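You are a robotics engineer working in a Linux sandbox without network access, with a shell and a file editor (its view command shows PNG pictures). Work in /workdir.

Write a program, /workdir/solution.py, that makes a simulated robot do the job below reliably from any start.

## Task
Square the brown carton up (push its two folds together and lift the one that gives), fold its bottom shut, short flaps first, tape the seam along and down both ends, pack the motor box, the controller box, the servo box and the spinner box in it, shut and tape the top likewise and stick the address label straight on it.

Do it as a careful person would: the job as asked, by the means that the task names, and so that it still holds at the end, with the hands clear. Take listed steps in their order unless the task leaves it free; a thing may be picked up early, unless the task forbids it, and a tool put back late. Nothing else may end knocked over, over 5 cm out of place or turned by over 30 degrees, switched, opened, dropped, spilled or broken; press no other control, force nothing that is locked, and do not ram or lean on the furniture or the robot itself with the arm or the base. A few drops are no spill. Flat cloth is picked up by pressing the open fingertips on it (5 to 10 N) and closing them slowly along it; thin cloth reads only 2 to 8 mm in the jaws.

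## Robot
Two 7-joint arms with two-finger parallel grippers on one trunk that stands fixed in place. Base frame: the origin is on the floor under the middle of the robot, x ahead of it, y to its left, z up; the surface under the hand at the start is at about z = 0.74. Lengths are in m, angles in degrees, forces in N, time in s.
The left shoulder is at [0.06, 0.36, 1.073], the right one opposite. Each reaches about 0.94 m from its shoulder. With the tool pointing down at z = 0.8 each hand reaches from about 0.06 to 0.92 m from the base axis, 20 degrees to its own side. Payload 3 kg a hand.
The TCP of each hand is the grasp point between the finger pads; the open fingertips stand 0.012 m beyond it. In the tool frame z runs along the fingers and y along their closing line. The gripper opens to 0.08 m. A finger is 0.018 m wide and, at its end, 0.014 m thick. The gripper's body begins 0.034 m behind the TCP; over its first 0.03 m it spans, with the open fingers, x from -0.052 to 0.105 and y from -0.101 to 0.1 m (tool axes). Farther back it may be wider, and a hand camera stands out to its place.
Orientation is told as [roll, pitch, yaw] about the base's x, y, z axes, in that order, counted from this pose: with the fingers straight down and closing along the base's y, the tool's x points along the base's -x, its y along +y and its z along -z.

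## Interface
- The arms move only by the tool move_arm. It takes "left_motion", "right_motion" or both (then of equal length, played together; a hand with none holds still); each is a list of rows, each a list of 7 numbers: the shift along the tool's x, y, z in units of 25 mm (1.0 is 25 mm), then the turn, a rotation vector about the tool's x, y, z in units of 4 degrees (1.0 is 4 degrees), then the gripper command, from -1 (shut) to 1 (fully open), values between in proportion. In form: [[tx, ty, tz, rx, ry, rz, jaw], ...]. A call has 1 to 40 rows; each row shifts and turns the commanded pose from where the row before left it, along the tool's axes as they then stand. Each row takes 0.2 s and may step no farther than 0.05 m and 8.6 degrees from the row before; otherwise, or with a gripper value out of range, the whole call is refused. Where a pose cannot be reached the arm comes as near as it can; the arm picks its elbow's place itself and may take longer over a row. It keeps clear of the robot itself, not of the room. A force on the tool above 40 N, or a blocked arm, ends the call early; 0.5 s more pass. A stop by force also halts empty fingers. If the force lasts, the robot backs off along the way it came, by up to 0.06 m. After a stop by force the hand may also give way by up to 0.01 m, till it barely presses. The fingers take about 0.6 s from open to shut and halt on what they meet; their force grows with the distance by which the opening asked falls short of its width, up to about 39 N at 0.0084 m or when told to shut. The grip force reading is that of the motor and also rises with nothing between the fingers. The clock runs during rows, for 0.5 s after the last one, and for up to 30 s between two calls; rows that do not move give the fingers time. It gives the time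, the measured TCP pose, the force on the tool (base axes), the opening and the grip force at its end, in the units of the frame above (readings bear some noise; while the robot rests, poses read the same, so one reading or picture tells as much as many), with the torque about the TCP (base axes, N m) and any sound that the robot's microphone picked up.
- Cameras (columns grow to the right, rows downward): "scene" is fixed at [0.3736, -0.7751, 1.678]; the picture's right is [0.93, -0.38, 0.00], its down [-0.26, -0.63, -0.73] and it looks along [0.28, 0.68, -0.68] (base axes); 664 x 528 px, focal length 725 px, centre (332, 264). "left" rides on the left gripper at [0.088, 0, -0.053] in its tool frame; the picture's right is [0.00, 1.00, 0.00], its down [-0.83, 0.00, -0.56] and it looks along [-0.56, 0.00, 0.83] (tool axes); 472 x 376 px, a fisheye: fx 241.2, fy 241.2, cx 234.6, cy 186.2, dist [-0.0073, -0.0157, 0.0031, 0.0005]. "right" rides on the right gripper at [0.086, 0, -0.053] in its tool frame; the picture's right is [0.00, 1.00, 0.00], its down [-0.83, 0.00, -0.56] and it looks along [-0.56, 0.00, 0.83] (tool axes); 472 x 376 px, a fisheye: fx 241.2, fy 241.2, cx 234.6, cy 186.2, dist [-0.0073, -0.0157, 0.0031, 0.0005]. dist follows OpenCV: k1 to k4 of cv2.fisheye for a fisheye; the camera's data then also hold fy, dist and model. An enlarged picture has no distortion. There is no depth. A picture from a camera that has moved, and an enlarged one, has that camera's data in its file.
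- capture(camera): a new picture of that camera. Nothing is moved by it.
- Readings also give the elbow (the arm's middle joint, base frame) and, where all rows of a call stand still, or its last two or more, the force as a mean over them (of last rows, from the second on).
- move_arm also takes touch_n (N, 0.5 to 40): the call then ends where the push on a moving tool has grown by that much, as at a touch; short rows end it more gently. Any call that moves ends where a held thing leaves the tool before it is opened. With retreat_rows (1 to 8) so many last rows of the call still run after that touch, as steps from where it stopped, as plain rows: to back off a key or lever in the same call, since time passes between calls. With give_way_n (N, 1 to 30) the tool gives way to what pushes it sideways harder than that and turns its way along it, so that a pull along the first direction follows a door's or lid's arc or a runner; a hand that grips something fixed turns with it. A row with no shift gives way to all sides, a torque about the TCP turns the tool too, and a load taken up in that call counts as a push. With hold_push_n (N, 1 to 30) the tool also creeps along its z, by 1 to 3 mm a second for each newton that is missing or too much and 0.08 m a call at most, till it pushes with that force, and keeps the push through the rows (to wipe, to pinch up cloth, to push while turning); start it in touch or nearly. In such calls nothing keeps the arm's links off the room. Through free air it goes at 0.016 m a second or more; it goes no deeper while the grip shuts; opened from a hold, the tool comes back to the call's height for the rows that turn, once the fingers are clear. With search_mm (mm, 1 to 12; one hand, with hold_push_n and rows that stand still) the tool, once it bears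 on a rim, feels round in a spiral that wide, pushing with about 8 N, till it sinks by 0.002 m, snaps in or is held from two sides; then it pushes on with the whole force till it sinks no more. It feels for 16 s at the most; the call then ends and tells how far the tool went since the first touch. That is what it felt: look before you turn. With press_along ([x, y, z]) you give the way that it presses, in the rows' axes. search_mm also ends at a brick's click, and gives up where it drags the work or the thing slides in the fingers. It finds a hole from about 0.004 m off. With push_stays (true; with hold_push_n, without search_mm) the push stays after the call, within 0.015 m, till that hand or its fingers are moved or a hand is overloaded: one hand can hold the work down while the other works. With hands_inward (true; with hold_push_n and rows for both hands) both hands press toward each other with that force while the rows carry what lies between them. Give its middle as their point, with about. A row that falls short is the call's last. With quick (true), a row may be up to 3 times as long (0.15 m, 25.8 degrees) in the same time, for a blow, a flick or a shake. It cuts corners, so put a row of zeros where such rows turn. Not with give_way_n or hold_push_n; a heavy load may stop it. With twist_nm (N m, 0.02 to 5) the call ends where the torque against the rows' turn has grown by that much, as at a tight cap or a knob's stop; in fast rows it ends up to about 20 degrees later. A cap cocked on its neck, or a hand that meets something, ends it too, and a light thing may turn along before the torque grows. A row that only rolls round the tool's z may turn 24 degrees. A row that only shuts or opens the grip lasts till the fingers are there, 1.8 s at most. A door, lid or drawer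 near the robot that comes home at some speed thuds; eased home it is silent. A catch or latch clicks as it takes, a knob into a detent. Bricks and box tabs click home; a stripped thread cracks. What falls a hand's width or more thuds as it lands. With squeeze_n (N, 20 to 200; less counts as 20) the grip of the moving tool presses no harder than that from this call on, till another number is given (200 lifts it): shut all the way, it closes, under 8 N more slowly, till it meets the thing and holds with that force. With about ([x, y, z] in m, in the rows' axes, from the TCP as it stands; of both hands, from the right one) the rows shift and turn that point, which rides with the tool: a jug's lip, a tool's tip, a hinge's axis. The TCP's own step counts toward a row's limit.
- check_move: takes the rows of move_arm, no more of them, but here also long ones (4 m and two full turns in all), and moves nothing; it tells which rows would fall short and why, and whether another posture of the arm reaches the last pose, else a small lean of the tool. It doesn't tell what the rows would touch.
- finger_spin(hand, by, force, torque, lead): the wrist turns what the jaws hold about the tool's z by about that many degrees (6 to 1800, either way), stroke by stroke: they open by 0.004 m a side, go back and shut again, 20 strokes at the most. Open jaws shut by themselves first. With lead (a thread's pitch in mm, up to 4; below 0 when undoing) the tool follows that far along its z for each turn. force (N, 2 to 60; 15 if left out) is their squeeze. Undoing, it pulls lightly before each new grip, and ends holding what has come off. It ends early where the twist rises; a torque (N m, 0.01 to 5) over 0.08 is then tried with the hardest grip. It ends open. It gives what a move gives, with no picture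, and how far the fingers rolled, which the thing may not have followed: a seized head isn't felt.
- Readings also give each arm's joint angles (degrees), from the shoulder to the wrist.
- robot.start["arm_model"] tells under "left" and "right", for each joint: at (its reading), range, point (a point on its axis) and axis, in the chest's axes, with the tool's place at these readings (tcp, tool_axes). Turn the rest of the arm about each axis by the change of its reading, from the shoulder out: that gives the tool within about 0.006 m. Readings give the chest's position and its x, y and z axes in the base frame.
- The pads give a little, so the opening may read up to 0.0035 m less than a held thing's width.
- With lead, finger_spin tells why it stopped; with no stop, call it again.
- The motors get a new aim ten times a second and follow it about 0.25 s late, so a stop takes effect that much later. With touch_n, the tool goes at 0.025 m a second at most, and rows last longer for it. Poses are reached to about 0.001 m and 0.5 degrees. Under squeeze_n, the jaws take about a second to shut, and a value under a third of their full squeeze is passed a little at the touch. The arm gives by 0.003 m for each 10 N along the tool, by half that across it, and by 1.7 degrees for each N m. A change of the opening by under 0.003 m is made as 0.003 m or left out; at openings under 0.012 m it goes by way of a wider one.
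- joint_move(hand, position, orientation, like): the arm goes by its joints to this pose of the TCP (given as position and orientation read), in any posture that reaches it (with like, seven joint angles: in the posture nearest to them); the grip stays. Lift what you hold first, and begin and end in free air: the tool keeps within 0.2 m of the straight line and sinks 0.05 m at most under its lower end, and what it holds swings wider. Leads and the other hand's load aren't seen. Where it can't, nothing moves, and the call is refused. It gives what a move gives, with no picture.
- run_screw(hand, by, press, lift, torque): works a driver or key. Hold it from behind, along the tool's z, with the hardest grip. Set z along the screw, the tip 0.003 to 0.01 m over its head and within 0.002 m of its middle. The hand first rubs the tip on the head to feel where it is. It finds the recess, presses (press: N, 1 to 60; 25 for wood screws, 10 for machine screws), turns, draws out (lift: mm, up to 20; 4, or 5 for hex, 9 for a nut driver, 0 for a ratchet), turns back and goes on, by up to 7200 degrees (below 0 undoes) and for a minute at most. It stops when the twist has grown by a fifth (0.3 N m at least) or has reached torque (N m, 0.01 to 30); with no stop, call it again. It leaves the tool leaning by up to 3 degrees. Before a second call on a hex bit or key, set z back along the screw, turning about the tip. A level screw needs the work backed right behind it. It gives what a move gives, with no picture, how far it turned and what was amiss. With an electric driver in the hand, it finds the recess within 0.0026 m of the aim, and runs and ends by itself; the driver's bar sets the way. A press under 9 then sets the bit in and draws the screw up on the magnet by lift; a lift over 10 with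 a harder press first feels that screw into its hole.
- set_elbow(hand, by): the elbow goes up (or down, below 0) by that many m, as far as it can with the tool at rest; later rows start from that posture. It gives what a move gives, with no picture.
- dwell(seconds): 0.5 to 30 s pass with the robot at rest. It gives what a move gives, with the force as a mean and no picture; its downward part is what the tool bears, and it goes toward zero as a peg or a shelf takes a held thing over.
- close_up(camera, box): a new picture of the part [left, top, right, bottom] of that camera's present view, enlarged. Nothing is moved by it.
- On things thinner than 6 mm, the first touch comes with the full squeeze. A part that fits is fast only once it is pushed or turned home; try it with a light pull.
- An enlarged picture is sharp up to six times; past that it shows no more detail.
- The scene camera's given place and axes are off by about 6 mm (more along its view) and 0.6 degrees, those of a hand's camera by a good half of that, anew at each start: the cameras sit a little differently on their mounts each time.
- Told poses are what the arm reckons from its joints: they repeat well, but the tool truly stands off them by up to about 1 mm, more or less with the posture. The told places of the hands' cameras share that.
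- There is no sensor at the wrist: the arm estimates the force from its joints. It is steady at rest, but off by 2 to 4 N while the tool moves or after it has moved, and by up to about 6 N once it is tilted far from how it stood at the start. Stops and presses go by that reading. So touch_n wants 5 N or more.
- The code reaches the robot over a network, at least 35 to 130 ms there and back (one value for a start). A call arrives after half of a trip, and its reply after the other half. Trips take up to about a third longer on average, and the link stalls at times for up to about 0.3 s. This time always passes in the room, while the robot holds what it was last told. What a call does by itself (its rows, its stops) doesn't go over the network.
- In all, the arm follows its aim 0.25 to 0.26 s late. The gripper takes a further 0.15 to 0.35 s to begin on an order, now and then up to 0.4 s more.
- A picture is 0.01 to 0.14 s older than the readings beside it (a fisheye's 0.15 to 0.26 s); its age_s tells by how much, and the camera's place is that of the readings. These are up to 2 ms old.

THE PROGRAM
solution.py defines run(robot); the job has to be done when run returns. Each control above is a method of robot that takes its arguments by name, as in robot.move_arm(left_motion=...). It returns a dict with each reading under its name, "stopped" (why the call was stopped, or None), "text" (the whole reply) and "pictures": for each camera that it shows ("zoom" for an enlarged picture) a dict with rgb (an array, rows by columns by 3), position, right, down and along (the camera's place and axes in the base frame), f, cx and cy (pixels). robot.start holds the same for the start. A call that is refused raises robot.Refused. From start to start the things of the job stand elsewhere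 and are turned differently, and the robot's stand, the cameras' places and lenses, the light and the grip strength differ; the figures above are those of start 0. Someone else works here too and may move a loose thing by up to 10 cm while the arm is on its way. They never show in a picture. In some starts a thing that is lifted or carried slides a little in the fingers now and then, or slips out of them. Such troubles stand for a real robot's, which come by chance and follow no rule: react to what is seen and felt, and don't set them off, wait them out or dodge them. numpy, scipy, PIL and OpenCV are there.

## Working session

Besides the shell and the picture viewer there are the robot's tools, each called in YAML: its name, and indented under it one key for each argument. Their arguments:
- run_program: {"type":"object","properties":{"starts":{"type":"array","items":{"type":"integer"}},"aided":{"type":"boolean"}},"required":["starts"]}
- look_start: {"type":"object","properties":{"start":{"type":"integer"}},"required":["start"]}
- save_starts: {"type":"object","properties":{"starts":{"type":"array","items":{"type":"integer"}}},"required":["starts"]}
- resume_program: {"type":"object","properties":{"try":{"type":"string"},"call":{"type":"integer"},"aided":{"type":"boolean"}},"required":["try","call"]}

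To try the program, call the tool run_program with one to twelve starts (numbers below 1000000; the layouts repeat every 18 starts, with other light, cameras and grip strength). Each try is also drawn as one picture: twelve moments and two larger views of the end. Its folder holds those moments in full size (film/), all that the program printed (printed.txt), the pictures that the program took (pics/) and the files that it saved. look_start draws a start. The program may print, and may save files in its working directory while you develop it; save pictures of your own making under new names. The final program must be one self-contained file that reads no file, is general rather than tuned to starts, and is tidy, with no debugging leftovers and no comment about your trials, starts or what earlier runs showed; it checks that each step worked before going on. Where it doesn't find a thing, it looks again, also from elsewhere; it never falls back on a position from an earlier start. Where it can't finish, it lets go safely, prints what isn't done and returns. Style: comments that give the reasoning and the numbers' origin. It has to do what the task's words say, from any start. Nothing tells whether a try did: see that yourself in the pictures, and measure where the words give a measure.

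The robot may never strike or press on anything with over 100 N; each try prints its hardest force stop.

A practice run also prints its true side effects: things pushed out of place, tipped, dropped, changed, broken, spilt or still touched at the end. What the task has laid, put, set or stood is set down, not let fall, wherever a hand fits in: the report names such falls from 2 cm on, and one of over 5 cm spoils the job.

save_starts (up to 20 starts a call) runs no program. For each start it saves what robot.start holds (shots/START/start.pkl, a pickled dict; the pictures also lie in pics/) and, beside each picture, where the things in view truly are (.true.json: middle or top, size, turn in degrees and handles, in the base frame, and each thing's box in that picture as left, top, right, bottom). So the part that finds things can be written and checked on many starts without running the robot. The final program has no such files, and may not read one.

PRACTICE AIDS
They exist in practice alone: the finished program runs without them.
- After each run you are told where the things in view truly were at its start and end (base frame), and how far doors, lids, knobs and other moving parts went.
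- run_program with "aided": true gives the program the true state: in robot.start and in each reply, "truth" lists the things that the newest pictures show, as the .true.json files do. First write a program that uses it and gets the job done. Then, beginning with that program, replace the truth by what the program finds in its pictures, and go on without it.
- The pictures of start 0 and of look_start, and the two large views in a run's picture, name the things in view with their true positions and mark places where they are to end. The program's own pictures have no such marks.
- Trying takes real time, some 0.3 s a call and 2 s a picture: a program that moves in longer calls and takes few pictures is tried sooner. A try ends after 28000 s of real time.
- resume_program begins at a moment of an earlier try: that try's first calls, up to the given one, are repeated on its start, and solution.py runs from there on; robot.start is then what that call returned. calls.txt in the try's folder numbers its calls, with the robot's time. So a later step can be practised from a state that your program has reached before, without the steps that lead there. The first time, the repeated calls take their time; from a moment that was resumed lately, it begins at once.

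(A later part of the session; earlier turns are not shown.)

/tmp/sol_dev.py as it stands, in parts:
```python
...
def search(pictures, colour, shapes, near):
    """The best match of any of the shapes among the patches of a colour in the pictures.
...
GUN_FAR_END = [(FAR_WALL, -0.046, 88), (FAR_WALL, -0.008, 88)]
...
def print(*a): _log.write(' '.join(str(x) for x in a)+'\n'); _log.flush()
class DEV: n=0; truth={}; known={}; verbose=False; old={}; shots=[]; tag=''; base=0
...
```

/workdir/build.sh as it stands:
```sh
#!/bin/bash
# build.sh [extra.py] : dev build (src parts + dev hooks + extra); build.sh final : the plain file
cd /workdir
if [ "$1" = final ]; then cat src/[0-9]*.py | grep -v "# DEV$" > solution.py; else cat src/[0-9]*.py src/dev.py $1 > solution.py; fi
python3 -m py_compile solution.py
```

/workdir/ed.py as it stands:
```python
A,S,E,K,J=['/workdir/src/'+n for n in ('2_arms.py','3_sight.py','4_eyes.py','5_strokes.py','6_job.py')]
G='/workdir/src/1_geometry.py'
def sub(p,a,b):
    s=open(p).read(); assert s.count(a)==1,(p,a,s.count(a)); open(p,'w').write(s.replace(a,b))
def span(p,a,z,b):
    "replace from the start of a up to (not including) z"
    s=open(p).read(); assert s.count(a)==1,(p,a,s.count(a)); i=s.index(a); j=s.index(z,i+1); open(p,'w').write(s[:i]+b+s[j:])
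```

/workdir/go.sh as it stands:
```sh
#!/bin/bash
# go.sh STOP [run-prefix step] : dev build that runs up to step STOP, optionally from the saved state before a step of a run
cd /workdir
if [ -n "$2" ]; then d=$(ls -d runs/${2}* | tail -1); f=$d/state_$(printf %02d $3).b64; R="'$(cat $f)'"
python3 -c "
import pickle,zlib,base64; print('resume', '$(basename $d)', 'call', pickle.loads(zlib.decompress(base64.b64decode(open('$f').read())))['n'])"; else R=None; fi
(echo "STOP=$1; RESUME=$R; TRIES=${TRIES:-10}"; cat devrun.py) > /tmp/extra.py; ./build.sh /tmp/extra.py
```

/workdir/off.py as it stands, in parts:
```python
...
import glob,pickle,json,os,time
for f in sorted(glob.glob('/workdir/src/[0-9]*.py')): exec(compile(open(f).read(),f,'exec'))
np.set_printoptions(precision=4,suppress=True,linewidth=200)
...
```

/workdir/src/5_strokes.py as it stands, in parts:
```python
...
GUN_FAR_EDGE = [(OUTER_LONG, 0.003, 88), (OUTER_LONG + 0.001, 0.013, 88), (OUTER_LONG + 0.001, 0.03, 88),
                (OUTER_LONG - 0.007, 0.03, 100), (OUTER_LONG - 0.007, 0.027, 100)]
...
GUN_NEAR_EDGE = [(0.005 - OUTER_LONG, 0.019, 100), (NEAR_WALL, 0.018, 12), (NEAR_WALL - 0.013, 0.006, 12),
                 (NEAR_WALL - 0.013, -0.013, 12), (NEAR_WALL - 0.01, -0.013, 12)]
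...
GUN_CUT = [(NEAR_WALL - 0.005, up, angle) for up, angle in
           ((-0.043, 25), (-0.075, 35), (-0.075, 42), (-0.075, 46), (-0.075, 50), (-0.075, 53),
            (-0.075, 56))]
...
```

run_program:
  starts: [54,55,56,57,58,59,60,61,62,63]
  aided: true

```text
start 54: the program ran to its end; ended at 326 s after 226 calls; force stops 0; side effects: none; picture: runs/104_start54/film.png
truly, at the start (base frame, m): brown carton middle [0.661, -0.049, 0.742], turned 121.0 degrees; motor box middle [0.622, 0.332, 0.759], turned -71.0 degrees; brown carton inside top [0.697, -0.027, 0.818], turned 121.0 degrees; controller box middle [0.751, 0.358, 0.752], turned 114.0 degrees; servo box middle [0.784, 0.177, 0.755], turned 156.0 degrees; spinner box middle [0.814, 0.092, 0.76], turned 107.0 degrees; address label middle [0.888, 0.305, 0.815], turned -100.0 degrees; brown carton left top flap middle [0.608, -0.122, 0.748], turned to 0.0 degrees (shut 90.0, open 0.0); brown carton left wall middle [0.679, -0.079, 0.748], turned to 2.0 degrees (shut 90.0, open 0.0); brown carton front top flap middle [0.587, -0.094, 0.742], turned to 0.0 degrees (shut 90.0, open 0.0); brown carton left bottom flap middle [0.75, -0.037, 0.748], turned to 0.0 degrees (shut 90.0, open 0.0); brown carton front bottom flap middle [0.735, -0.004, 0.742], turned to 0.0 degrees (shut 90.0, open 0.0); brown carton back top flap middle [0.509, 0.034, 0.751], turned to 0.0 degrees (shut 90.0, open 0.0); brown carton back wall middle [0.583, 0.079, 0.751], turned to 178.0 degrees (shut 90.0, open 0.0); brown carton right top flap middle [0.494, 0.066, 0.744], turned to -0.0 degrees (shut 90.0, open 0.0); brown carton right wall middle [0.565, 0.109, 0.744], turned to 2.0 degrees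 (shut 90.0, open 0.0)
truly, at the end (base frame, m): brown carton middle [0.378, -0.043, 0.864], turned -98.0 degrees; motor box middle [0.622, 0.332, 0.759], turned -71.0 degrees; brown carton inside top [0.454, -0.053, 0.906], turned -98.0 degrees; controller box middle [0.751, 0.358, 0.752], turned 114.0 degrees; servo box middle [0.784, 0.177, 0.755], turned 156.0 degrees; spinner box middle [0.814, 0.092, 0.76], turned 107.0 degrees; address label middle [0.888, 0.305, 0.815], turned -100.0 degrees; brown carton right bottom flap middle [0.445, -0.128, 0.901], turned to 100.5 degrees (shut 90.0, open 0.0); brown carton right wall middle [0.44, -0.165, 0.864], turned to 89.1 degrees (shut 90.0, open 0.0); brown carton back bottom flap middle [0.53, -0.066, 0.95], turned to 0.0 degrees (shut 90.0, open 0.0); brown carton front bottom flap middle [0.378, -0.043, 0.95], turned to 0.1 degrees (shut 90.0, open 0.0); brown carton right top flap middle [0.439, -0.165, 0.782], turned to -0.0 degrees (shut 90.0, open 0.0); brown carton left wall middle [0.469, 0.057, 0.864], turned to 89.1 degrees (shut 90.0, open 0.0); brown carton back wall middle [0.53, -0.066, 0.864], turned to 90.9 degrees (shut 90.0, open 0.0); brown carton left bottom flap middle [0.464, 0.019, 0.903], turned to 98.0 degrees (shut 90.0, open 0.0); red tape gun middle [0.62, -0.385, 0.769], turned -1.0 degrees
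truly, parts that move: brown carton left top flap turns from 90 (shut) to 0 (open) degrees: 0 at the start, 0 to 0 on the way, 0 at the end; brown carton left wall turns from 90 (shut) to 0 (open) degrees: 2 at the start, 2 to 135 on the way, 89.1 at the end; brown carton front top flap turns from 90 (shut) to 0 (open) degrees: 0 at the start, 0 to 0.5 on the way, 0.5 at the end; brown carton left bottom flap turns from 90 (shut) to 0 (open) degrees: 0 at the start, 0 to 169 on the way, 98 at the end; brown carton front bottom flap turns from 90 (shut) to 0 (open) degrees: 0 at the start, 0 to 0.1 on the way, 0.1 at the end; brown carton back top flap turns from 90 (shut) to 0 (open) degrees: 0 at the start, 0 to 0.3 on the way, 0.3 at the end; brown carton back wall turns from 90 (shut) to 0 (open) degrees: 178 at the start, 45 to 178 on the way, 90.9 at the end; brown carton right top flap turns from 90 (shut) to 0 (open) degrees: -0 at the start, -0 to -0 on the way, -0 at the end

start 55: the program ran to its end; ended at 337 s after 228 calls; force stops 0; side effects: none; picture: runs/104_start55/film.png
truly, at the start (base frame, m): brown carton middle [0.453, 0.005, 0.742], turned 142.0 degrees; motor box middle [0.493, 0.244, 0.759], turned 53.0 degrees; brown carton inside top [0.479, 0.038, 0.818], turned 142.0 degrees; controller box middle [0.606, 0.38, 0.752], turned -117.0 degrees; servo box middle [0.684, 0.104, 0.755], turned 122.0 degrees; spinner box middle [0.748, 0.284, 0.76], turned 115.0 degrees; address label middle [0.867, 0.295, 0.815], turned -59.0 degrees; brown carton left wall middle [0.481, -0.017, 0.748], turned to 2.0 degrees (shut 90.0, open 0.0); brown carton left top flap middle [0.43, -0.082, 0.748], turned to 0.0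 degrees (shut 90.0, open 0.0); brown carton left bottom flap middle [0.532, 0.048, 0.748], turned to 0.0 degrees (shut 90.0, open 0.0); brown carton front top flap middle [0.4, -0.063, 0.742], turned to 0.0 degrees (shut 90.0, open 0.0); brown carton front bottom flap middle [0.507, 0.072, 0.742], turned to 0.0 degrees (shut 90.0, open 0.0); brown carton back wall middle [0.336, 0.097, 0.751], turned to 178.0 degrees (shut 90.0, open 0.0); brown carton back top flap middle [0.282, 0.029, 0.751], turned to 0.0 degrees (shut 90.0, open 0.0); brown carton back bottom flap middle [0.389, 0.165, 0.751], turned to 0.0 degrees (shut 90.0, open 0.0); brown carton right top flap middle [0.257, 0.054, 0.744], turned to -0.0 degrees (shut 90.0, open 0.0)
truly, at the end (base frame, m): brown carton middle [0.381, -0.038, 0.864], turned -97.0 degrees; motor box middle [0.493, 0.245, 0.759], turned 53.0 degrees; brown carton inside top [0.457, -0.047, 0.906], turned -97.0 degrees; controller box middle [0.606, 0.38, 0.752], turned -117.0 degrees; servo box middle [0.684, 0.104, 0.755], turned 122.0 degrees; spinner box middle [0.748, 0.284, 0.76], turned 115.0 degrees; address label middle [0.867, 0.295, 0.815], turned -59.0 degrees; brown carton right bottom flap middle [0.449, -0.122, 0.901], turned to 100.6 degrees (shut 90.0, open 0.0); brown carton right wall middle [0.444, -0.159, 0.864], turned to 89.2 degrees (shut 90.0, open 0.0); brown carton back bottom flap middle [0.533, -0.058, 0.95], turned to 0.0 degrees (shut 90.0, open 0.0); brown carton front bottom flap middle [0.381, -0.038, 0.95], turned to 0.1 degrees (shut 90.0, open 0.0); brown carton left wall middle [0.47, 0.063, 0.864], turned to 89.2 degrees (shut 90.0, open 0.0); brown carton right top flap middle [0.444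, -0.159, 0.782], turned to 0.0 degrees (shut 90.0, open 0.0); brown carton left bottom flap middle [0.465, 0.026, 0.902], turned to 99.2 degrees (shut 90.0, open 0.0); brown carton back wall middle [0.533, -0.058, 0.864], turned to 90.8 degrees (shut 90.0, open 0.0); red tape gun middle [0.622, -0.437, 0.769], turned -12.0 degrees
truly, parts that move: brown carton left wall turns from 90 (shut) to 0 (open) degrees: 2 at the start, 2 to 135 on the way, 89.2 at the end; brown carton left top flap turns from 90 (shut) to 0 (open) degrees: 0 at the start, 0 to 0 on the way, 0 at the end; brown carton left bottom flap turns from 90 (shut) to 0 (open) degrees: 0 at the start, 0 to 171 on the way, 99.2 at the end; brown carton front top flap turns from 90 (shut) to 0 (open) degrees: 0 at the start, 0 to 0.6 on the way, 0.6 at the end; brown carton front bottom flap turns from 90 (shut) to 0 (open) degrees: 0 at the start, 0 to 0.1 on the way, 0.1 at the end; brown carton back wall turns from 90 (shut) to 0 (open) degrees: 178 at the start, 45 to 178 on the way, 90.8 at the end; brown carton back top flap turns from 90 (shut) to 0 (open) degrees: 0 at the start, 0 to 0.4 on the way, 0.4 at the end; brown carton back bottom flap turns from 90 (shut) to 0 (open) degrees: 0 at the start, 0 to 0 on the way, 0 at the end

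start 56: the program ran to its end; ended at 277 s after 194 calls; force stops 0; side effects: none; picture: runs/104_start56/film.png
truly, at the start (base frame, m): motor box middle [0.718, 0.281, 0.759], turned 69.0 degrees; brown carton inside top [0.587, 0.1, 0.818], turned -155.0 degrees; controller box middle [0.512, 0.359, 0.752], turned -147.0 degrees; servo box middle [0.736, 0.4, 0.755], turned -24.0 degrees; spinner box middle [0.604, 0.267, 0.76], turned -110.0 degrees; address label middle [0.864, 0.293, 0.815], turned -97.0 degrees; brown carton left top flap middle [0.672, 0.002, 0.748], turned to 0.0 degrees (shut 90.0, open 0.0); brown carton front top flap middle [0.642, -0.016, 0.742], turned to 0.0 degrees (shut 90.0, open 0.0); brown carton left wall middle [0.637, 0.077, 0.748], turned to 2.0 degrees (shut 90.0, open 0.0); brown carton back top flap middle [0.507, -0.08, 0.751], turned to 0.0 degrees (shut 90.0, open 0.0); brown carton back wall middle [0.47, -0.002, 0.751], turned to 178.0 degrees (shut 90.0, open 0.0); brown carton right top flap middle [0.473, -0.092, 0.744], turned to -0.0 degrees (shut 90.0, open 0.0); brown carton left bottom flap middle [0.602, 0.151, 0.748], turned to 0.0 degrees (shut 90.0, open 0.0); brown carton front bottom flap middle [0.568, 0.14, 0.742], turned to 0.0 degrees (shut 90.0, open 0.0); brown carton back bottom flap middle [0.433, 0.076, 0.751], turned to 0.0 degrees (shut 90.0, open 0.0); brown carton right bottom flap middle [0.403, 0.057, 0.744], turned to -0.0 degrees (shut 90.0, open 0.0)
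truly, at the end (base frame, m): brown carton middle [0.376, -0.013, 0.864], turned -97.0 degrees; motor box middle [0.718, 0.281, 0.759], turned 69.0 degrees; brown carton inside top [0.452, -0.022, 0.906], turned -97.0 degrees; controller box middle [0.512, 0.359, 0.752], turned -147.0 degrees; servo box middle [0.736, 0.4, 0.755], turned -24.0 degrees; spinner box middle [0.604, 0.267, 0.76], turned -110.0 degrees; address label middle [0.864, 0.293, 0.815], turned -97.0 degrees; brown carton right bottom flap middle [0.443, -0.097, 0.902], turned to 99.1 degrees (shut 90.0, open 0.0); brown carton right wall middle [0.439, -0.134, 0.864], turned to 89.1 degrees (shut 90.0, open 0.0); brown carton left wall middle [0.465, 0.088, 0.864], turned to 89.1 degrees (shut 90.0, open 0.0); brown carton back bottom flap middle [0.528, -0.033, 0.95], turned to 0.0 degrees (shut 90.0, open 0.0); brown carton left bottom flap middle [0.46, 0.051, 0.901], turned to 100.4 degrees (shut 90.0, open 0.0); brown carton front bottom flap middle [0.376, -0.013, 0.95], turned to 0.1 degrees (shut 90.0, open 0.0); brown carton right top flap middle [0.438, -0.134, 0.782], turned to -0.0 degrees (shut 90.0, open 0.0); red tape gun middle [0.618, -0.339, 0.769], turned 1.0 degrees; brown carton back wall middle [0.528, -0.033, 0.864], turned to 90.9 degrees (shut 90.0, open 0.0)
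truly, parts that move: brown carton left top flap turns from 90 (shut) to 0 (open) degrees: 0 at the start, 0 to 0 on the way, 0 at the end; brown carton front top flap turns from 90 (shut) to 0 (open) degrees: 0 at the start, 0 to 0.4 on the way, 0.4 at the end; brown carton left wall turns from 90 (shut) to 0 (open) degrees: 2 at the start, 2 to 135 on the way, 89.1 at the end; brown carton back top flap turns from 90 (shut) to 0 (open) degrees: 0 at the start, 0 to 0 on the way, 0 at the end; brown carton back wall turns from 90 (shut) to 0 (open) degrees: 178 at the start, 45 to 178 on the way, 90.9 at the end; brown carton right top flap turns from 90 (shut) to 0 (open) degrees: -0 at the start, -0 to -0 on the way, -0 at the end; brown carton left bottom flap turns from 90 (shut) to 0 (open) degrees: 0 at the start, 0 to 172 on the way, 100.4 at the end; brown carton front bottom flap turns from 90 (shut) to 0 (open) degrees: 0 at the start, 0 to 0.1 on the way, 0.1 at the end

start 57: the program ran to its end; ended at 268 s after 179 calls; force stops 0; side effects: none; picture: runs/104_start57/film.png
truly, at the start (base frame, m): motor box middle [0.65, 0.242, 0.759], turned -59.0 degrees; brown carton inside top [0.594, 0.047, 0.818], turned -119.0 degrees; controller box middle [0.481, 0.228, 0.752], turned 159.0 degrees; servo box middle [0.716, 0.462, 0.755], turned -64.0 degrees; spinner box middle [0.671, 0.333, 0.76], turned 46.0 degrees; address label middle [0.84, 0.385, 0.815], turned -94.0 degrees; brown carton back bottom flap middle [0.483, -0.063, 0.751], turned to 0.0 degrees (shut 90.0, open 0.0); brown carton right bottom flap middle [0.47, -0.096, 0.744], turned to -0.0 degrees (shut 90.0, open 0.0); brown carton back wall middle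 [0.559, -0.105, 0.751], turned to 178.0 degrees (shut 90.0, open 0.0); brown carton right wall middle [0.542, -0.136, 0.744], turned to 2.0 degrees (shut 90.0, open 0.0); brown carton front bottom flap middle [0.555, 0.068, 0.742], turned to 0.0 degrees (shut 90.0, open 0.0); brown carton left bottom flap middle [0.575, 0.097, 0.748], turned to 0.0 degrees (shut 90.0, open 0.0); brown carton back top flap middle [0.635, -0.146, 0.751], turned to 0.0 degrees (shut 90.0, open 0.0); brown carton right top flap middle [0.615, -0.175, 0.744], turned to -0.0 degrees (shut 90.0, open 0.0); brown carton left wall middle [0.648, 0.058, 0.748], turned to 2.0 degrees (shut 90.0, open 0.0)
truly, at the end (base frame, m): brown carton middle [0.346, -0.078, 0.864], turned -90.0 degrees; motor box middle [0.65, 0.242, 0.759], turned -59.0 degrees; brown carton inside top [0.423, -0.078, 0.906], turned -90.0 degrees; controller box middle [0.481, 0.228, 0.752], turned 159.0 degrees; servo box middle [0.716, 0.462, 0.755], turned -64.0 degrees; spinner box middle [0.671, 0.333, 0.76], turned 46.0 degrees; address label middle [0.84, 0.385, 0.815], turned -94.0 degrees; brown carton right bottom flap middle [0.423, -0.152, 0.901], turned to 100.7 degrees (shut 90.0, open 0.0); brown carton right wall middle [0.423, -0.19, 0.864], turned to 89.7 degrees (shut 90.0, open 0.0); brown carton back bottom flap middle [0.5, -0.078, 0.95], turned to 0.0 degrees (shut 90.0, open 0.0); brown carton front bottom flap middle [0.346, -0.078, 0.95], turned to 0.1 degrees (shut 90.0, open 0.0); brown carton back wall middle [0.5, -0.078, 0.864], turned to 90.3 degrees (shut 90.0, open 0.0); brown carton right top flap middle [0.423, -0.19, 0.782], turned to -0.0 degrees (shut 90.0, open 0.0); brown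 carton left wall middle [0.423, 0.034, 0.864], turned to 89.7 degrees (shut 90.0, open 0.0); brown carton left bottom flap middle [0.423, -0.004, 0.902], turned to 99.6 degrees (shut 90.0, open 0.0); red tape gun middle [0.647, -0.374, 0.769], turned -8.0 degrees
truly, parts that move: brown carton back bottom flap turns from 90 (shut) to 0 (open) degrees: 0 at the start, 0 to 0 on the way, 0 at the end; brown carton right bottom flap turns from 90 (shut) to 0 (open) degrees: -0 at the start, -0 to 172 on the way, 100.7 at the end; brown carton back wall turns from 90 (shut) to 0 (open) degrees: 178 at the start, 45 to 178 on the way, 90.3 at the end; brown carton right wall turns from 90 (shut) to 0 (open) degrees: 2 at the start, 2 to 135 on the way, 89.7 at the end; brown carton front bottom flap turns from 90 (shut) to 0 (open) degrees: 0 at the start, 0 to 0.1 on the way, 0.1 at the end; brown carton left bottom flap turns from 90 (shut) to 0 (open) degrees: 0 at the start, 0 to 171.1 on the way, 99.6 at the end; brown carton back top flap turns from 90 (shut) to 0 (open) degrees: 0 at the start, 0 to 0.3 on the way, 0.3 at the end; brown carton right top flap turns from 90 (shut) to 0 (open) degrees: -0 at the start, -0 to -0 on the way, -0 at the end

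start 58: the program ran to its end; ended at 274 s after 185 calls; force stops 0; side effects: none; picture: runs/104_start58/film.png
truly, at the start (base frame, m): motor box middle [0.642, 0.247, 0.759], turned -56.0 degrees; brown carton inside top [0.567, 0.052, 0.818], turned -116.0 degrees; controller box middle [0.504, 0.298, 0.752], turned -170.0 degrees; servo box middle [0.77, 0.236, 0.755], turned -74.0 degrees; spinner box middle [0.676, 0.379, 0.76], turned 49.0 degrees; address label middle [0.945, 0.223, 0.815], turned -80.0 degrees; brown carton back wall middle [0.539, -0.101, 0.751], turned to 178.0 degrees (shut 90.0, open 0.0); brown carton right wall middle [0.524, -0.133, 0.744], turned to 2.0 degrees (shut 90.0, open 0.0); brown carton back bottom flap middle [0.462, -0.063, 0.751], turned to 0.0 degrees (shut 90.0, open 0.0); brown carton back top flap middle [0.617, -0.139, 0.751], turned to 0.0 degrees (shut 90.0, open 0.0); brown carton right bottom flap middle [0.45, -0.097, 0.744], turned to -0.0 degrees (shut 90.0, open 0.0); brown carton right top flap middle [0.598, -0.169, 0.744], turned to -0.0 degrees (shut 90.0, open 0.0); brown carton front bottom flap middle [0.528, 0.071, 0.742], turned to 0.0 degrees (shut 90.0, open 0.0); brown carton left wall middle [0.621, 0.065, 0.748], turned to 2.0 degrees (shut 90.0, open 0.0); brown carton front top flap middle [0.683, -0.005, 0.742], turned to 0.0 degrees (shut 90.0, open 0.0); brown carton left bottom flap middle [0.547, 0.101, 0.748], turned to 0.0 degrees (shut 90.0, open 0.0)
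truly, at the end (base frame, m): brown carton middle [0.367, -0.046, 0.864], turned -91.0 degrees; motor box middle [0.642, 0.247, 0.759], turned -56.0 degrees; brown carton inside top [0.444, -0.047, 0.906], turned -91.0 degrees; controller box middle [0.504, 0.298, 0.752], turned -170.0 degrees; servo box middle [0.77, 0.236, 0.755], turned -74.0 degrees; spinner box middle [0.676, 0.379, 0.76], turned 49.0 degrees; address label middle [0.945, 0.223, 0.815], turned -80.0 degrees; brown carton right bottom flap middle [0.443, -0.123, 0.902], turned to 99.5 degrees (shut 90.0, open 0.0); brown carton right wall middle [0.442, -0.161, 0.864], turned to 88.7 degrees (shut 90.0, open 0.0); brown carton back bottom flap middle [0.521, -0.052, 0.95], turned to 0.0 degrees (shut 90.0, open 0.0); brown carton front bottom flap middle [0.367, -0.046, 0.95], turned to 0.1 degrees (shut 90.0, open 0.0); brown carton left wall middle [0.446, 0.063, 0.864], turned to 88.7 degrees (shut 90.0, open 0.0); brown carton right top flap middle [0.442, -0.161, 0.782], turned to -0.0 degrees (shut 90.0, open 0.0); brown carton left bottom flap middle [0.445, 0.025, 0.901], turned to 100.6 degrees (shut 90.0, open 0.0); brown carton back wall middle [0.521, -0.052, 0.864], turned to 91.3 degrees (shut 90.0, open 0.0); brown carton left top flap middle [0.446, 0.063, 0.782], turned to 0.0 degrees (shut 90.0, open 0.0)
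truly, parts that move: brown carton back wall turns from 90 (shut) to 0 (open) degrees: 178 at the start, 45 to 178 on the way, 91.3 at the end; brown carton right wall turns from 90 (shut) to 0 (open) degrees: 2 at the start, 2 to 135 on the way, 88.7 at the end; brown carton back bottom flap turns from 90 (shut) to 0 (open) degrees: 0 at the start, 0 to 0 on the way, 0 at the end; brown carton back top flap turns from 90 (shut) to 0 (open) degrees: 0 at the start, 0 to 0 on the way, 0 at the end; brown carton right bottom flap turns from 90 (shut) to 0 (open) degrees: -0 at the start, -0 to 171.5 on the way, 99.5 at the end; brown carton right top flap turns from 90 (shut) to 0 (open) degrees: -0 at the start, -0 to -0 on the way, -0 at the end; brown carton front bottom flap turns from 90 (shut) to 0 (open) degrees: 0 at the start, 0 to 0.1 on the way, 0.1 at the end; brown carton left wall turns from 90 (shut) to 0 (open) degrees: 2 at the start, 2 to 135 on the way, 88.7 at the end

start 59: the program ran to its end; ended at 264 s after 183 calls; force stops 0; side effects: none; picture: runs/104_start59/film.png
truly, at the start (base frame, m): brown carton middle [0.598, -0.01, 0.742], turned -94.0 degrees; motor box middle [0.652, 0.223, 0.759], turned -98.0 degrees; brown carton inside top [0.556, -0.007, 0.818], turned -94.0 degrees; controller box middle [0.585, 0.351, 0.752], turned 89.0 degrees; servo box middle [0.74, 0.32, 0.755], turned -107.0 degrees; spinner box middle [0.901, 0.407, 0.76], turned -39.0 degrees; address label middle [0.865, 0.241, 0.815], turned -90.0 degrees; brown carton back top flap middle [0.673, -0.166, 0.751], turned to 0.0 degrees (shut 90.0, open 0.0); brown carton back wall middle [0.586, -0.16, 0.751], turned to 178.0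 degrees (shut 90.0, open 0.0); brown carton back bottom flap middle [0.5, -0.153, 0.751], turned to 0.0 degrees (shut 90.0, open 0.0); brown carton front top flap middle [0.684, -0.017, 0.742], turned to 0.0 degrees (shut 90.0, open 0.0); brown carton left top flap middle [0.683, 0.019, 0.748], turned to 0.0 degrees (shut 90.0, open 0.0); brown carton left wall middle [0.6, 0.025, 0.748], turned to 2.0 degrees (shut 90.0, open 0.0); brown carton front bottom flap middle [0.512, -0.004, 0.742], turned to 0.0 degrees (shut 90.0, open 0.0); brown carton left bottom flap middle [0.518, 0.031, 0.748], turned to 0.0 degrees (shut 90.0, open 0.0); leaflet middle [0.951, -0.083, 0.873], turned -97.0 degrees
truly, at the end (base frame, m): brown carton middle [0.363, -0.079, 0.864], turned -91.0 degrees; motor box middle [0.652, 0.223, 0.759], turned -98.0 degrees; brown carton inside top [0.44, -0.079, 0.906], turned -91.0 degrees; controller box middle [0.585, 0.351, 0.752], turned 89.0 degrees; servo box middle [0.74, 0.32, 0.755], turned -107.0 degrees; spinner box middle [0.901, 0.407, 0.76], turned -39.0 degrees; address label middle [0.865, 0.241, 0.815], turned -90.0 degrees; brown carton right bottom flap middle [0.44, -0.155, 0.901], turned to 100.6 degrees (shut 90.0, open 0.0); brown carton right wall middle [0.439, -0.192, 0.864], turned to 89.0 degrees (shut 90.0, open 0.0); brown carton back bottom flap middle [0.517, -0.083, 0.95], turned to 0.0 degrees (shut 90.0, open 0.0); brown carton front bottom flap middle [0.363, -0.079, 0.95], turned to 0.1 degrees (shut 90.0, open 0.0); brown carton right top flap middle [0.439, -0.192, 0.782], turned to -0.0 degrees (shut 90.0, open 0.0); brown carton back wall middle [0.517, -0.083, 0.864], turned to 91.0 degrees (shut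 90.0, open 0.0); brown carton left bottom flap middle [0.44, -0.006, 0.902], turned to 99.4 degrees (shut 90.0, open 0.0); brown carton left wall middle [0.441, 0.031, 0.864], turned to 89.0 degrees (shut 90.0, open 0.0); brown carton back top flap middle [0.516, -0.082, 0.778], turned to 0.5 degrees (shut 90.0, open 0.0)
truly, parts that move: brown carton back top flap turns from 90 (shut) to 0 (open) degrees: 0 at the start, 0 to 0.5 on the way, 0.5 at the end; brown carton back wall turns from 90 (shut) to 0 (open) degrees: 178 at the start, 45 to 178 on the way, 91 at the end; brown carton back bottom flap turns from 90 (shut) to 0 (open) degrees: 0 at the start, 0 to 0 on the way, 0 at the end; brown carton front top flap turns from 90 (shut) to 0 (open) degrees: 0 at the start, 0 to 0.2 on the way, 0.2 at the end; brown carton left top flap turns from 90 (shut) to 0 (open) degrees: 0 at the start, 0 to 0 on the way, 0 at the end; brown carton left wall turns from 90 (shut) to 0 (open) degrees: 2 at the start, 2 to 135 on the way, 89 at the end; brown carton front bottom flap turns from 90 (shut) to 0 (open) degrees: 0 at the start, 0 to 0.1 on the way, 0.1 at the end; brown carton left bottom flap turns from 90 (shut) to 0 (open) degrees: 0 at the start, 0 to 171.2 on the way, 99.4 at the end

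start 60: the program ran to its end; ended at 295 s after 202 calls; force stops 0; side effects: none; picture: runs/104_start60/film.png
truly, at the start (base frame, m): motor box middle [0.636, 0.189, 0.759], turned 162.0 degrees; brown carton inside top [0.687, -0.015, 0.818], turned -151.0 degrees; controller box middle [0.635, 0.364, 0.752], turned 169.0 degrees; servo box middle [0.807, 0.161, 0.755], turned -153.0 degrees; spinner box middle [0.72, 0.227, 0.76], turned 134.0 degrees; address label middle [0.867, 0.337, 0.815], turned -109.0 degrees; brown carton back bottom flap middle [0.534, -0.048, 0.751], turned to 0.0 degrees (shut 90.0, open 0.0); brown carton right bottom flap middle [0.505, -0.069, 0.744], turned to -0.0 degrees (shut 90.0, open 0.0); brown carton back wall middle [0.575, -0.124, 0.751], turned to 178.0 degrees (shut 90.0, open 0.0); brown carton right wall middle [0.544, -0.141, 0.744], turned to 2.0 degrees (shut 90.0, open 0.0); brown carton back top flap middle [0.617, -0.2, 0.751], turned to 0.0 degrees (shut 90.0, open 0.0); brown carton right top flap middle [0.584, -0.213, 0.744], turned to -0.0 degrees (shut 90.0, open 0.0); brown carton front bottom flap middle [0.666, 0.024, 0.742], turned to 0.0 degrees (shut 90.0, open 0.0); brown carton left bottom flap middle [0.698, 0.037, 0.748], turned to 0.0 degrees (shut 90.0, open 0.0); brown carton left wall middle [0.738, -0.035, 0.748], turned to 2.0 degrees (shut 90.0, open 0.0); brown carton front top flap middle [0.748, -0.128, 0.742], turned to 0.0 degrees (shut 90.0, open 0.0)
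truly, at the end (base frame, m): brown carton middle [0.367, -0.059, 0.864], turned -91.0 degrees; motor box middle [0.636, 0.189, 0.759], turned 162.0 degrees; brown carton inside top [0.444, -0.06, 0.906], turned -91.0 degrees; controller box middle [0.635, 0.364, 0.752], turned 169.0 degrees; servo box middle [0.807, 0.161, 0.755], turned -153.0 degrees; spinner box middle [0.72, 0.227, 0.76], turned 134.0 degrees; address label middle [0.867, 0.337, 0.815], turned -109.0 degrees; brown carton right bottom flap middle [0.443, -0.136, 0.901], turned to 100.5 degrees (shut 90.0, open 0.0); brown carton right wall middle [0.441, -0.173, 0.864], turned to 89.2 degrees (shut 90.0, open 0.0); brown carton back bottom flap middle [0.52, -0.064, 0.95], turned to 0.0 degrees (shut 90.0, open 0.0); brown carton front bottom flap middle [0.367, -0.059, 0.95], turned to 0.1 degrees (shut 90.0, open 0.0); brown carton right top flap middle [0.441, -0.173, 0.782], turned to -0.0 degrees (shut 90.0, open 0.0); brown carton back wall middle [0.52, -0.064, 0.864], turned to 90.8 degrees (shut 90.0, open 0.0); brown carton left wall middle [0.446, 0.05, 0.864], turned to 89.2 degrees (shut 90.0, open 0.0); brown carton left bottom flap middle [0.445, 0.013, 0.902], turned to 99.4 degrees (shut 90.0, open 0.0); brown carton left top flap middle [0.446, 0.05, 0.782], turned to 0.0 degrees (shut 90.0, open 0.0)
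truly, parts that move: brown carton back bottom flap turns from 90 (shut) to 0 (open) degrees: 0 at the start, 0 to 0 on the way, 0 at the end; brown carton right bottom flap turns from 90 (shut) to 0 (open) degrees: -0 at the start, -0 to 172 on the way, 100.5 at the end; brown carton back wall turns from 90 (shut) to 0 (open) degrees: 178 at the start, 45 to 178 on the way, 90.8 at the end; brown carton right wall turns from 90 (shut) to 0 (open) degrees: 2 at the start, 2 to 135 on the way, 89.2 at the end; brown carton back top flap turns from 90 (shut) to 0 (open) degrees: 0 at the start, 0 to 0.6 on the way, 0.6 at the end; brown carton right top flap turns from 90 (shut) to 0 (open) degrees: -0 at the start, -0 to -0 on the way, -0 at the end; brown carton front bottom flap turns from 90 (shut) to 0 (open) degrees: 0 at the start, 0 to 0.1 on the way, 0.1 at the end; brown carton left bottom flap turns from 90 (shut) to 0 (open) degrees: 0 at the start, 0 to 171.1 on the way, 99.4 at the end

start 61: the program ran to its end; ended at 293 s after 198 calls; force stops 0; side effects: none; picture: runs/104_start61/film.png
truly, at the start (base frame, m): motor box middle [0.69, 0.205, 0.759], turned -90.0 degrees; brown carton inside top [0.62, 0.046, 0.818], turned -170.0 degrees; controller box middle [0.503, 0.197, 0.752], turned -101.0 degrees; servo box middle [0.79, 0.185, 0.755], turned -85.0 degrees; spinner box middle [0.775, 0.322, 0.76], turned 117.0 degrees; address label middle [0.881, 0.314, 0.815], turned -71.0 degrees; brown carton left top flap middle [0.677, -0.07, 0.748], turned to 0.0 degrees (shut 90.0, open 0.0); brown carton front top flap middle [0.643, -0.08, 0.742], turned to 0.0 degrees (shut 90.0, open 0.0); brown carton back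 top flap middle [0.496, -0.107, 0.751], turned to 0.0 degrees (shut 90.0, open 0.0); brown carton left wall middle [0.662, 0.011, 0.748], turned to 2.0 degrees (shut 90.0, open 0.0); brown carton back wall middle [0.48, -0.022, 0.751], turned to 178.0 degrees (shut 90.0, open 0.0); brown carton right top flap middle [0.46, -0.109, 0.744], turned to -0.0 degrees (shut 90.0, open 0.0); brown carton left bottom flap middle [0.648, 0.092, 0.748], turned to 0.0 degrees (shut 90.0, open 0.0); brown carton front bottom flap middle [0.612, 0.09, 0.742], turned to 0.0 degrees (shut 90.0, open 0.0); brown carton back bottom flap middle [0.465, 0.063, 0.751], turned to 0.0 degrees (shut 90.0, open 0.0); brown carton right bottom flap middle [0.431, 0.053, 0.744], turned to -0.0 degrees (shut 90.0, open 0.0)
truly, at the end (base frame, m): brown carton middle [0.37, -0.072, 0.864], turned -92.0 degrees; motor box middle [0.69, 0.205, 0.759], turned -90.0 degrees; brown carton inside top [0.447, -0.074, 0.906], turned -92.0 degrees; controller box middle [0.503, 0.197, 0.752], turned -101.0 degrees; servo box middle [0.79, 0.185, 0.755], turned -85.0 degrees; spinner box middle [0.775, 0.322, 0.76], turned 117.0 degrees; address label middle [0.881, 0.314, 0.815], turned -71.0 degrees; brown carton right bottom flap middle [0.445, -0.149, 0.901], turned to 100.6 degrees (shut 90.0, open 0.0); brown carton right wall middle [0.444, -0.186, 0.864], turned to 89.4 degrees (shut 90.0, open 0.0); brown carton back bottom flap middle [0.524, -0.078, 0.95], turned to 0.0 degrees (shut 90.0, open 0.0); brown carton front bottom flap middle [0.37, -0.072, 0.95], turned to 0.1 degrees (shut 90.0, open 0.0); brown carton right top flap middle [0.444, -0.186, 0.782], turned to 0.0 degrees (shut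 90.0, open 0.0); brown carton back wall middle [0.524, -0.078, 0.864], turned to 90.6 degrees (shut 90.0, open 0.0); brown carton left wall middle [0.451, 0.037, 0.864], turned to 89.4 degrees (shut 90.0, open 0.0); brown carton left bottom flap middle [0.449, -0.001, 0.903], turned to 98.1 degrees (shut 90.0, open 0.0); brown carton back top flap middle [0.524, -0.078, 0.778], turned to 0.4 degrees (shut 90.0, open 0.0)
truly, parts that move: brown carton left top flap turns from 90 (shut) to 0 (open) degrees: 0 at the start, 0 to 0 on the way, 0 at the end; brown carton front top flap turns from 90 (shut) to 0 (open) degrees: 0 at the start, 0 to 0.4 on the way, 0.4 at the end; brown carton back top flap turns from 90 (shut) to 0 (open) degrees: 0 at the start, 0 to 0.4 on the way, 0.4 at the end; brown carton left wall turns from 90 (shut) to 0 (open) degrees: 2 at the start, 2 to 135 on the way, 89.4 at the end; brown carton back wall turns from 90 (shut) to 0 (open) degrees: 178 at the start, 45 to 178 on the way, 90.6 at the end; brown carton right top flap turns from 90 (shut) to 0 (open) degrees: -0 at the start, -0 to 0.1 on the way, 0 at the end; brown carton left bottom flap turns from 90 (shut) to 0 (open) degrees: 0 at the start, 0 to 169 on the way, 98.1 at the end; brown carton front bottom flap turns from 90 (shut) to 0 (open) degrees: 0 at the start, 0 to 0.1 on the way, 0.1 at the end

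start 62: the program ran to its end; ended at 254 s after 172 calls; force stops 0; side effects: none; picture: runs/104_start62/film.png
truly, at the start (base frame, m): brown carton middle [0.654, 0.02, 0.742], turned -85.0 degrees; motor box middle [0.651, 0.214, 0.759], turned -144.0 degrees; brown carton inside top [0.612, 0.017, 0.818], turned -85.0 degrees; controller box middle [0.634, 0.334, 0.752], turned 117.0 degrees; servo box middle [0.609, 0.429, 0.755], turned 112.0 degrees; spinner box middle [0.778, 0.22, 0.76], turned 163.0 degrees; address label middle [0.782, 0.378, 0.815], turned -103.0 degrees; brown carton front bottom flap middle [0.568, 0.013, 0.742], turned to 0.0 degrees (shut 90.0, open 0.0); brown carton left bottom flap middle [0.569, 0.049, 0.748], turned to 0.0 degrees (shut 90.0, open 0.0); brown carton back bottom flap middle [0.58, -0.136, 0.751], turned to 0.0 degrees (shut 90.0, open 0.0); brown carton right bottom flap middle [0.587, -0.171, 0.744], turned to -0.0 degrees (shut 90.0, open 0.0); brown carton left wall middle [0.651, 0.055, 0.748], turned to 2.0 degrees (shut 90.0, open 0.0); brown carton back wall middle [0.666, -0.129, 0.751], turned to 178.0 degrees (shut 90.0, open 0.0); brown carton left top flap middle [0.733, 0.062, 0.748], turned to 0.0 degrees (shut 90.0, open 0.0); brown carton front top flap middle [0.74, 0.027, 0.742], turned to 0.0 degrees (shut 90.0, open 0.0); brown carton back top flap middle [0.752, -0.122, 0.751], turned to 0.0 degrees (shut 90.0, open 0.0)
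truly, at the end (base frame, m): brown carton middle [0.359, 0.003, 0.864], turned -93.0 degrees; motor box middle [0.651, 0.214, 0.759], turned -144.0 degrees; brown carton inside top [0.435, -0.001, 0.906], turned -93.0 degrees; controller box middle [0.634, 0.334, 0.752], turned 117.0 degrees; servo box middle [0.609, 0.429, 0.755], turned 112.0 degrees; spinner box middle [0.778, 0.22, 0.76], turned 163.0 degrees; address label middle [0.782, 0.378, 0.815], turned -103.0 degrees; brown carton right wall middle [0.43, -0.113, 0.864], turned to 89.6 degrees (shut 90.0, open 0.0); brown carton right bottom flap middle [0.432, -0.076, 0.903], turned to 97.9 degrees (shut 90.0, open 0.0); brown carton left wall middle [0.441, 0.11, 0.864], turned to 89.6 degrees (shut 90.0, open 0.0); brown carton left bottom flap middle [0.439, 0.072, 0.901], turned to 100.5 degrees (shut 90.0, open 0.0); brown carton back bottom flap middle [0.512, -0.006, 0.95], turned to 0.0 degrees (shut 90.0, open 0.0); brown carton front bottom flap middle [0.359, 0.003, 0.95], turned to 0.1 degrees (shut 90.0, open 0.0); red tape gun middle [0.6, -0.31, 0.769], turned -2.0 degrees; brown carton right top flap middle [0.429, -0.113, 0.782], turned to -0.0 degrees (shut 90.0, open 0.0); brown carton left top flap middle [0.441, 0.11, 0.782], turned to 0.0 degrees (shut 90.0, open 0.0)
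truly, parts that move: brown carton front bottom flap turns from 90 (shut) to 0 (open) degrees: 0 at the start, 0 to 0.1 on the way, 0.1 at the end; brown carton left bottom flap turns from 90 (shut) to 0 (open) degrees: 0 at the start, 0 to 172 on the way, 100.5 at the end; brown carton back bottom flap turns from 90 (shut) to 0 (open) degrees: 0 at the start, 0 to 0 on the way, 0 at the end; brown carton right bottom flap turns from 90 (shut) to 0 (open) degrees: -0 at the start, -0 to 168.8 on the way, 97.9 at the end; brown carton left wall turns from 90 (shut) to 0 (open) degrees: 2 at the start, 2 to 135 on the way, 89.6 at the end; brown carton back wall turns from 90 (shut) to 0 (open) degrees: 178 at the start, 45 to 178 on the way, 90.4 at the end; brown carton left top flap turns from 90 (shut) to 0 (open) degrees: 0 at the start, 0 to 0 on the way, 0 at the end; brown carton front top flap turns from 90 (shut) to 0 (open) degrees: 0 at the start, 0 to 0.2 on the way, -0 at the end

start 63: the program ran to its end; ended at 254 s after 171 calls; force stops 0; side effects: none; picture: runs/104_start63/film.png
truly, at the start (base frame, m): brown carton middle [0.629, 0.024, 0.742], turned -92.0 degrees; motor box middle [0.817, 0.448, 0.759], turned 75.0 degrees; brown carton inside top [0.587, 0.026, 0.818], turned -92.0 degrees; controller box middle [0.644, 0.225, 0.752], turned -69.0 degrees; servo box middle [0.678, 0.417, 0.755], turned -117.0 degrees; spinner box middle [0.756, 0.274, 0.76], turned 7.0 degrees; address label middle [0.906, 0.37, 0.815], turned -89.0 degrees; brown carton back bottom flap middle [0.537, -0.122, 0.751], turned to 0.0 degrees (shut 90.0, open 0.0); brown carton front bottom flap middle [0.542, 0.028, 0.742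], turned to 0.0 degrees (shut 90.0, open 0.0); brown carton left bottom flap middle [0.548, 0.063, 0.748], turned to 0.0 degrees (shut 90.0, open 0.0); brown carton back wall middle [0.623, -0.125, 0.751], turned to 178.0 degrees (shut 90.0, open 0.0); brown carton left wall middle [0.63, 0.059, 0.748], turned to 2.0 degrees (shut 90.0, open 0.0); brown carton back top flap middle [0.709, -0.129, 0.751], turned to 0.0 degrees (shut 90.0, open 0.0); brown carton front top flap middle [0.715, 0.021, 0.742], turned to 0.0 degrees (shut 90.0, open 0.0); brown carton left top flap middle [0.713, 0.056, 0.748], turned to 0.0 degrees (shut 90.0, open 0.0); red tape gun middle [0.7, -0.319, 0.769], turned 27.0 degrees
truly, at the end (base frame, m): brown carton middle [0.374, -0.06, 0.864], turned -90.0 degrees; motor box middle [0.817, 0.448, 0.759], turned 75.0 degrees; brown carton inside top [0.451, -0.06, 0.906], turned -90.0 degrees; controller box middle [0.644, 0.225, 0.752], turned -69.0 degrees; servo box middle [0.678, 0.417, 0.755], turned -117.0 degrees; spinner box middle [0.756, 0.274, 0.76], turned 7.0 degrees; address label middle [0.906, 0.37, 0.815], turned -89.0 degrees; brown carton right bottom flap middle [0.451, -0.134, 0.901], turned to 100.6 degrees (shut 90.0, open 0.0); brown carton right wall middle [0.451, -0.172, 0.864], turned to 90.0 degrees (shut 90.0, open 0.0); brown carton front bottom flap middle [0.374, -0.06, 0.95], turned to 0.1 degrees (shut 90.0, open 0.0); brown carton back bottom flap middle [0.527, -0.06, 0.95], turned to 0.0 degrees (shut 90.0, open 0.0); brown carton right top flap middle [0.451, -0.172, 0.782], turned to -0.0 degrees (shut 90.0, open 0.0); brown carton left wall middle [0.451, 0.052, 0.864], turned to 90.0 degrees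 (shut 90.0, open 0.0); brown carton back wall middle [0.527, -0.06, 0.864], turned to 90.0 degrees (shut 90.0, open 0.0); brown carton left bottom flap middle [0.451, 0.015, 0.902], turned to 100.1 degrees (shut 90.0, open 0.0); brown carton left top flap middle [0.451, 0.052, 0.782], turned to -0.0 degrees (shut 90.0, open 0.0)
truly, parts that move: brown carton back bottom flap turns from 90 (shut) to 0 (open) degrees: 0 at the start, 0 to 0 on the way, 0 at the end; brown carton front bottom flap turns from 90 (shut) to 0 (open) degrees: 0 at the start, 0 to 0.1 on the way, 0.1 at the end; brown carton left bottom flap turns from 90 (shut) to 0 (open) degrees: 0 at the start, 0 to 172 on the way, 100.1 at the end; brown carton back wall turns from 90 (shut) to 0 (open) degrees: 178 at the start, 45 to 178 on the way, 90 at the end; brown carton left wall turns from 90 (shut) to 0 (open) degrees: 2 at the start, 2 to 135 on the way, 90 at the end; brown carton back top flap turns from 90 (shut) to 0 (open) degrees: 0 at the start, 0 to 0.9 on the way, 0.9 at the end; brown carton front top flap turns from 90 (shut) to 0 (open) degrees: 0 at the start, 0 to 0.6 on the way, 0.6 at the end; brown carton left top flap turns from 90 (shut) to 0 (open) degrees: 0 at the start, 0 to 0 on the way, -0 at the end
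```

```bash
cd /workdir && grep -A14 FAILED runs/104_start54/log.txt | cut -c1-170 | head -20; cat dry.py | head -30; cat st.py | head -30
```

```text
FAILED NameError("name 'GUN_FAR_END' is not defined") Traceback (most recent call last):
  File "solution.py", line 2781, in run
    try: job.attempt(step) if hasattr(job,'attempt') else step()
         ~~~~~~~~~~~^^^^^^
  File "solution.py", line 2619, in attempt
    return step()
  File "solution.py", line 2110, in bring_to_taping_site
    taping = gun_stroke(upright, GUN_READY + GUN_FAR_END + GUN_FAR_EDGE + GUN_NEAR_EDGE + GUN_CUT)
                                             ^^^^^^^^^^^
NameError: name 'GUN_FAR_END' is not defined. Did you mean: 'GUN_FAR_EDGE'?

  [221]d  | 
  [222]j L 450,330,1100 F-1,0,1 w80 q3,-29,1,143,0,66,4  | 
  [223]m L 450,330,1100 F-1,0,2 w80  | 
  [224]j R 395,-255,1121 F1,2,-1 w80 q-15,-48,23,152,30,69,-35  | 
# kinematic dry run: fake robot + eyes that are told the truth
from off import *
import off,zlib,base64,sys,traceback
class Fake:
    class Refused(Exception): pass
    def __init__(s):
        s.start=pickle.load(open('shots/15/start.pkl','rb')); s.q={h:vec(*s.start[h+'_joint angles']) for h in SIDE}; s.w={h:0.08 for h in SIDE}; s.n=0; s.held=0.022; s.worst=(1,''); s.tag=''
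        s.cmd={h:s.fk(h) for h in SIDE}
    def fk(s,h): o,a=chain(h,s.q[h][None]); return Pose(o[0,7],a[0,7])
    def reply(s,text=''):
        s.n+=1; r=dict(stopped=None,text=text,time_s=0)
        for h in SIDE:
            p=s.fk(h); r.update({h+'_position':p.p,h+'_orientation':Rotation.from_matrix(p.R@DOWN).as_euler('xyz',degrees=True),h+'_gripper_width':s.w[h] or s.held,h+'_wrist_force':[0,0,0],h+'_joint angles':s.q[h]})
        return r
    def dwell(s,seconds): return s.reply()
    def joint_move(s,hand,position,orientation,like): s.q[hand]=vec(*like); s.cmd[hand]=s.fk(hand); return s.reply()
    def move_arm(s,**a):
        text=''; hs=[h for h in SIDE if h+'_motion' in a]
        for k in range(len(a[hs[0]+'_motion'])):
            for h in hs:
                row=vec(*a[h+'_motion'][k]); c=s.cmd[h]
                assert np.linalg.norm(row[:3])<=2 and np.linalg.norm(row[3:6])<=2.15
                s.cmd[h]=Pose(c.p+c.R@row[:3]*0.025,c.R@Rotation.from_rotvec(row[3:6]*4,degrees=True).as_matrix()); s.w[h]=(row[6]+1)*0.04
                q,m=pursue(h,s.q[h][None],s.cmd[h],4); s.q[h]=q[0]
                if m[0]>0.003: text='out of reach'
            A=s.arms; A.reading=s.reply(); s.n-=1
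            b={h:A.body(h,s.q[h][None]) for h in SIDE}; g=sphere_gap(*b['left'],*b['right'])[0]
            if g<s.worst[0]: s.worst=(round(g,3),'arms '+s.tag)
            for h in hs:
                for n,blk in A.room.items():
# st.py: load(run, step) -> Job restored offline on a fake robot
import re
src=open('/workdir/dry.py').read()
exec(src[:src.index('def dry(')])
class _D: pass
off.DEV=_D(); exec(open('/workdir/devrun.py').read(),off.__dict__); import base64 as _b; off.base64=_b
def load(run,step):
    r=Fake(); d=sorted(glob.glob(f'/workdir/runs/{run}*'))[-1]
    job,_=off._restore(r,open(f'{d}/state_{step:02d}.b64').read()); r.arms=job.arms; r.skip=None
    for h in SIDE: job.arms.aim[h]=r.fk(h)._replace(jaw=0.08); 
    job.arms.reading=r.reply()
    for h in ('right','left'): job.arms.park(h)
    return job
```

```bash
cd /workdir && python3 - <<'E'
from ed import *
sub(J,"GUN_READY + GUN_FAR_END + GUN_FAR_EDGE + GUN_NEAR_EDGE + GUN_CUT)","GUN_READY + GUN_FAR_EDGE + GUN_NEAR_EDGE + GUN_CUT)")
E
cat > lint.py <<'E'
import dis,builtins,types,re,sys,glob
src=''.join(open(f).read() for f in sorted(glob.glob('/workdir/src/[0-9]*.py')))
code=compile(src,'s','exec'); g={}; exec(code,g); used=set(); attrs=set()
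def walk(c):
    for i in dis.get_instructions(c):
        if i.opname in('LOAD_GLOBAL','LOAD_NAME'): used.add(i.argval)
    for k in c.co_consts:
        if isinstance(k,types.CodeType): walk(k)
walk(code)
bad=[n for n in used if n not in g and not hasattr(builtins,n)]
unused=[n for n in g if n not in used and not n.startswith('__') and n!='run']
meth=set(re.findall(r'    def (\w+)',src)); stored=set(re.findall(r'self\.(\w+)',src))
for owner,cls in (('arms','Arms'),('eyes','Eyes')):
    body=src[src.index('class '+cls):]; body=body[:re.search(r'\n(?=[^\s#])',body[10:]).start()+10]
    for a in set(re.findall(owner+r'\.(\w+)',src)):
        if not hasattr(g[cls],a) and not re.search(r'self\.'+a+r'\b',body): bad.append(owner+'.'+a)
dead=[m for m in meth if len(re.findall(r'\b'+m+r'\b',src))<2 and not m.startswith('__')]
long=[l[:40] for l in src.split('\n') if len(l)>110 and not l.endswith('# DEV')]
if bad or unused or dead or long: print('LINT undefined',bad,'unused',unused,dead,'long',long)
sys.exit(bool(bad))
E
echo 'python3 lint.py' >> build.sh; sed -i 's/^python3 lint.py$/python3 lint.py/' build.sh; grep -n "taping\[" src/6_job.py; ./go.sh 20
```

```text
435:        needs = np.vstack([STANDING_OUTLINE, arms.swept('right', taping[::3]),
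436:                           *[carried(gun_load(), pose) for pose in taping[:4]],
```

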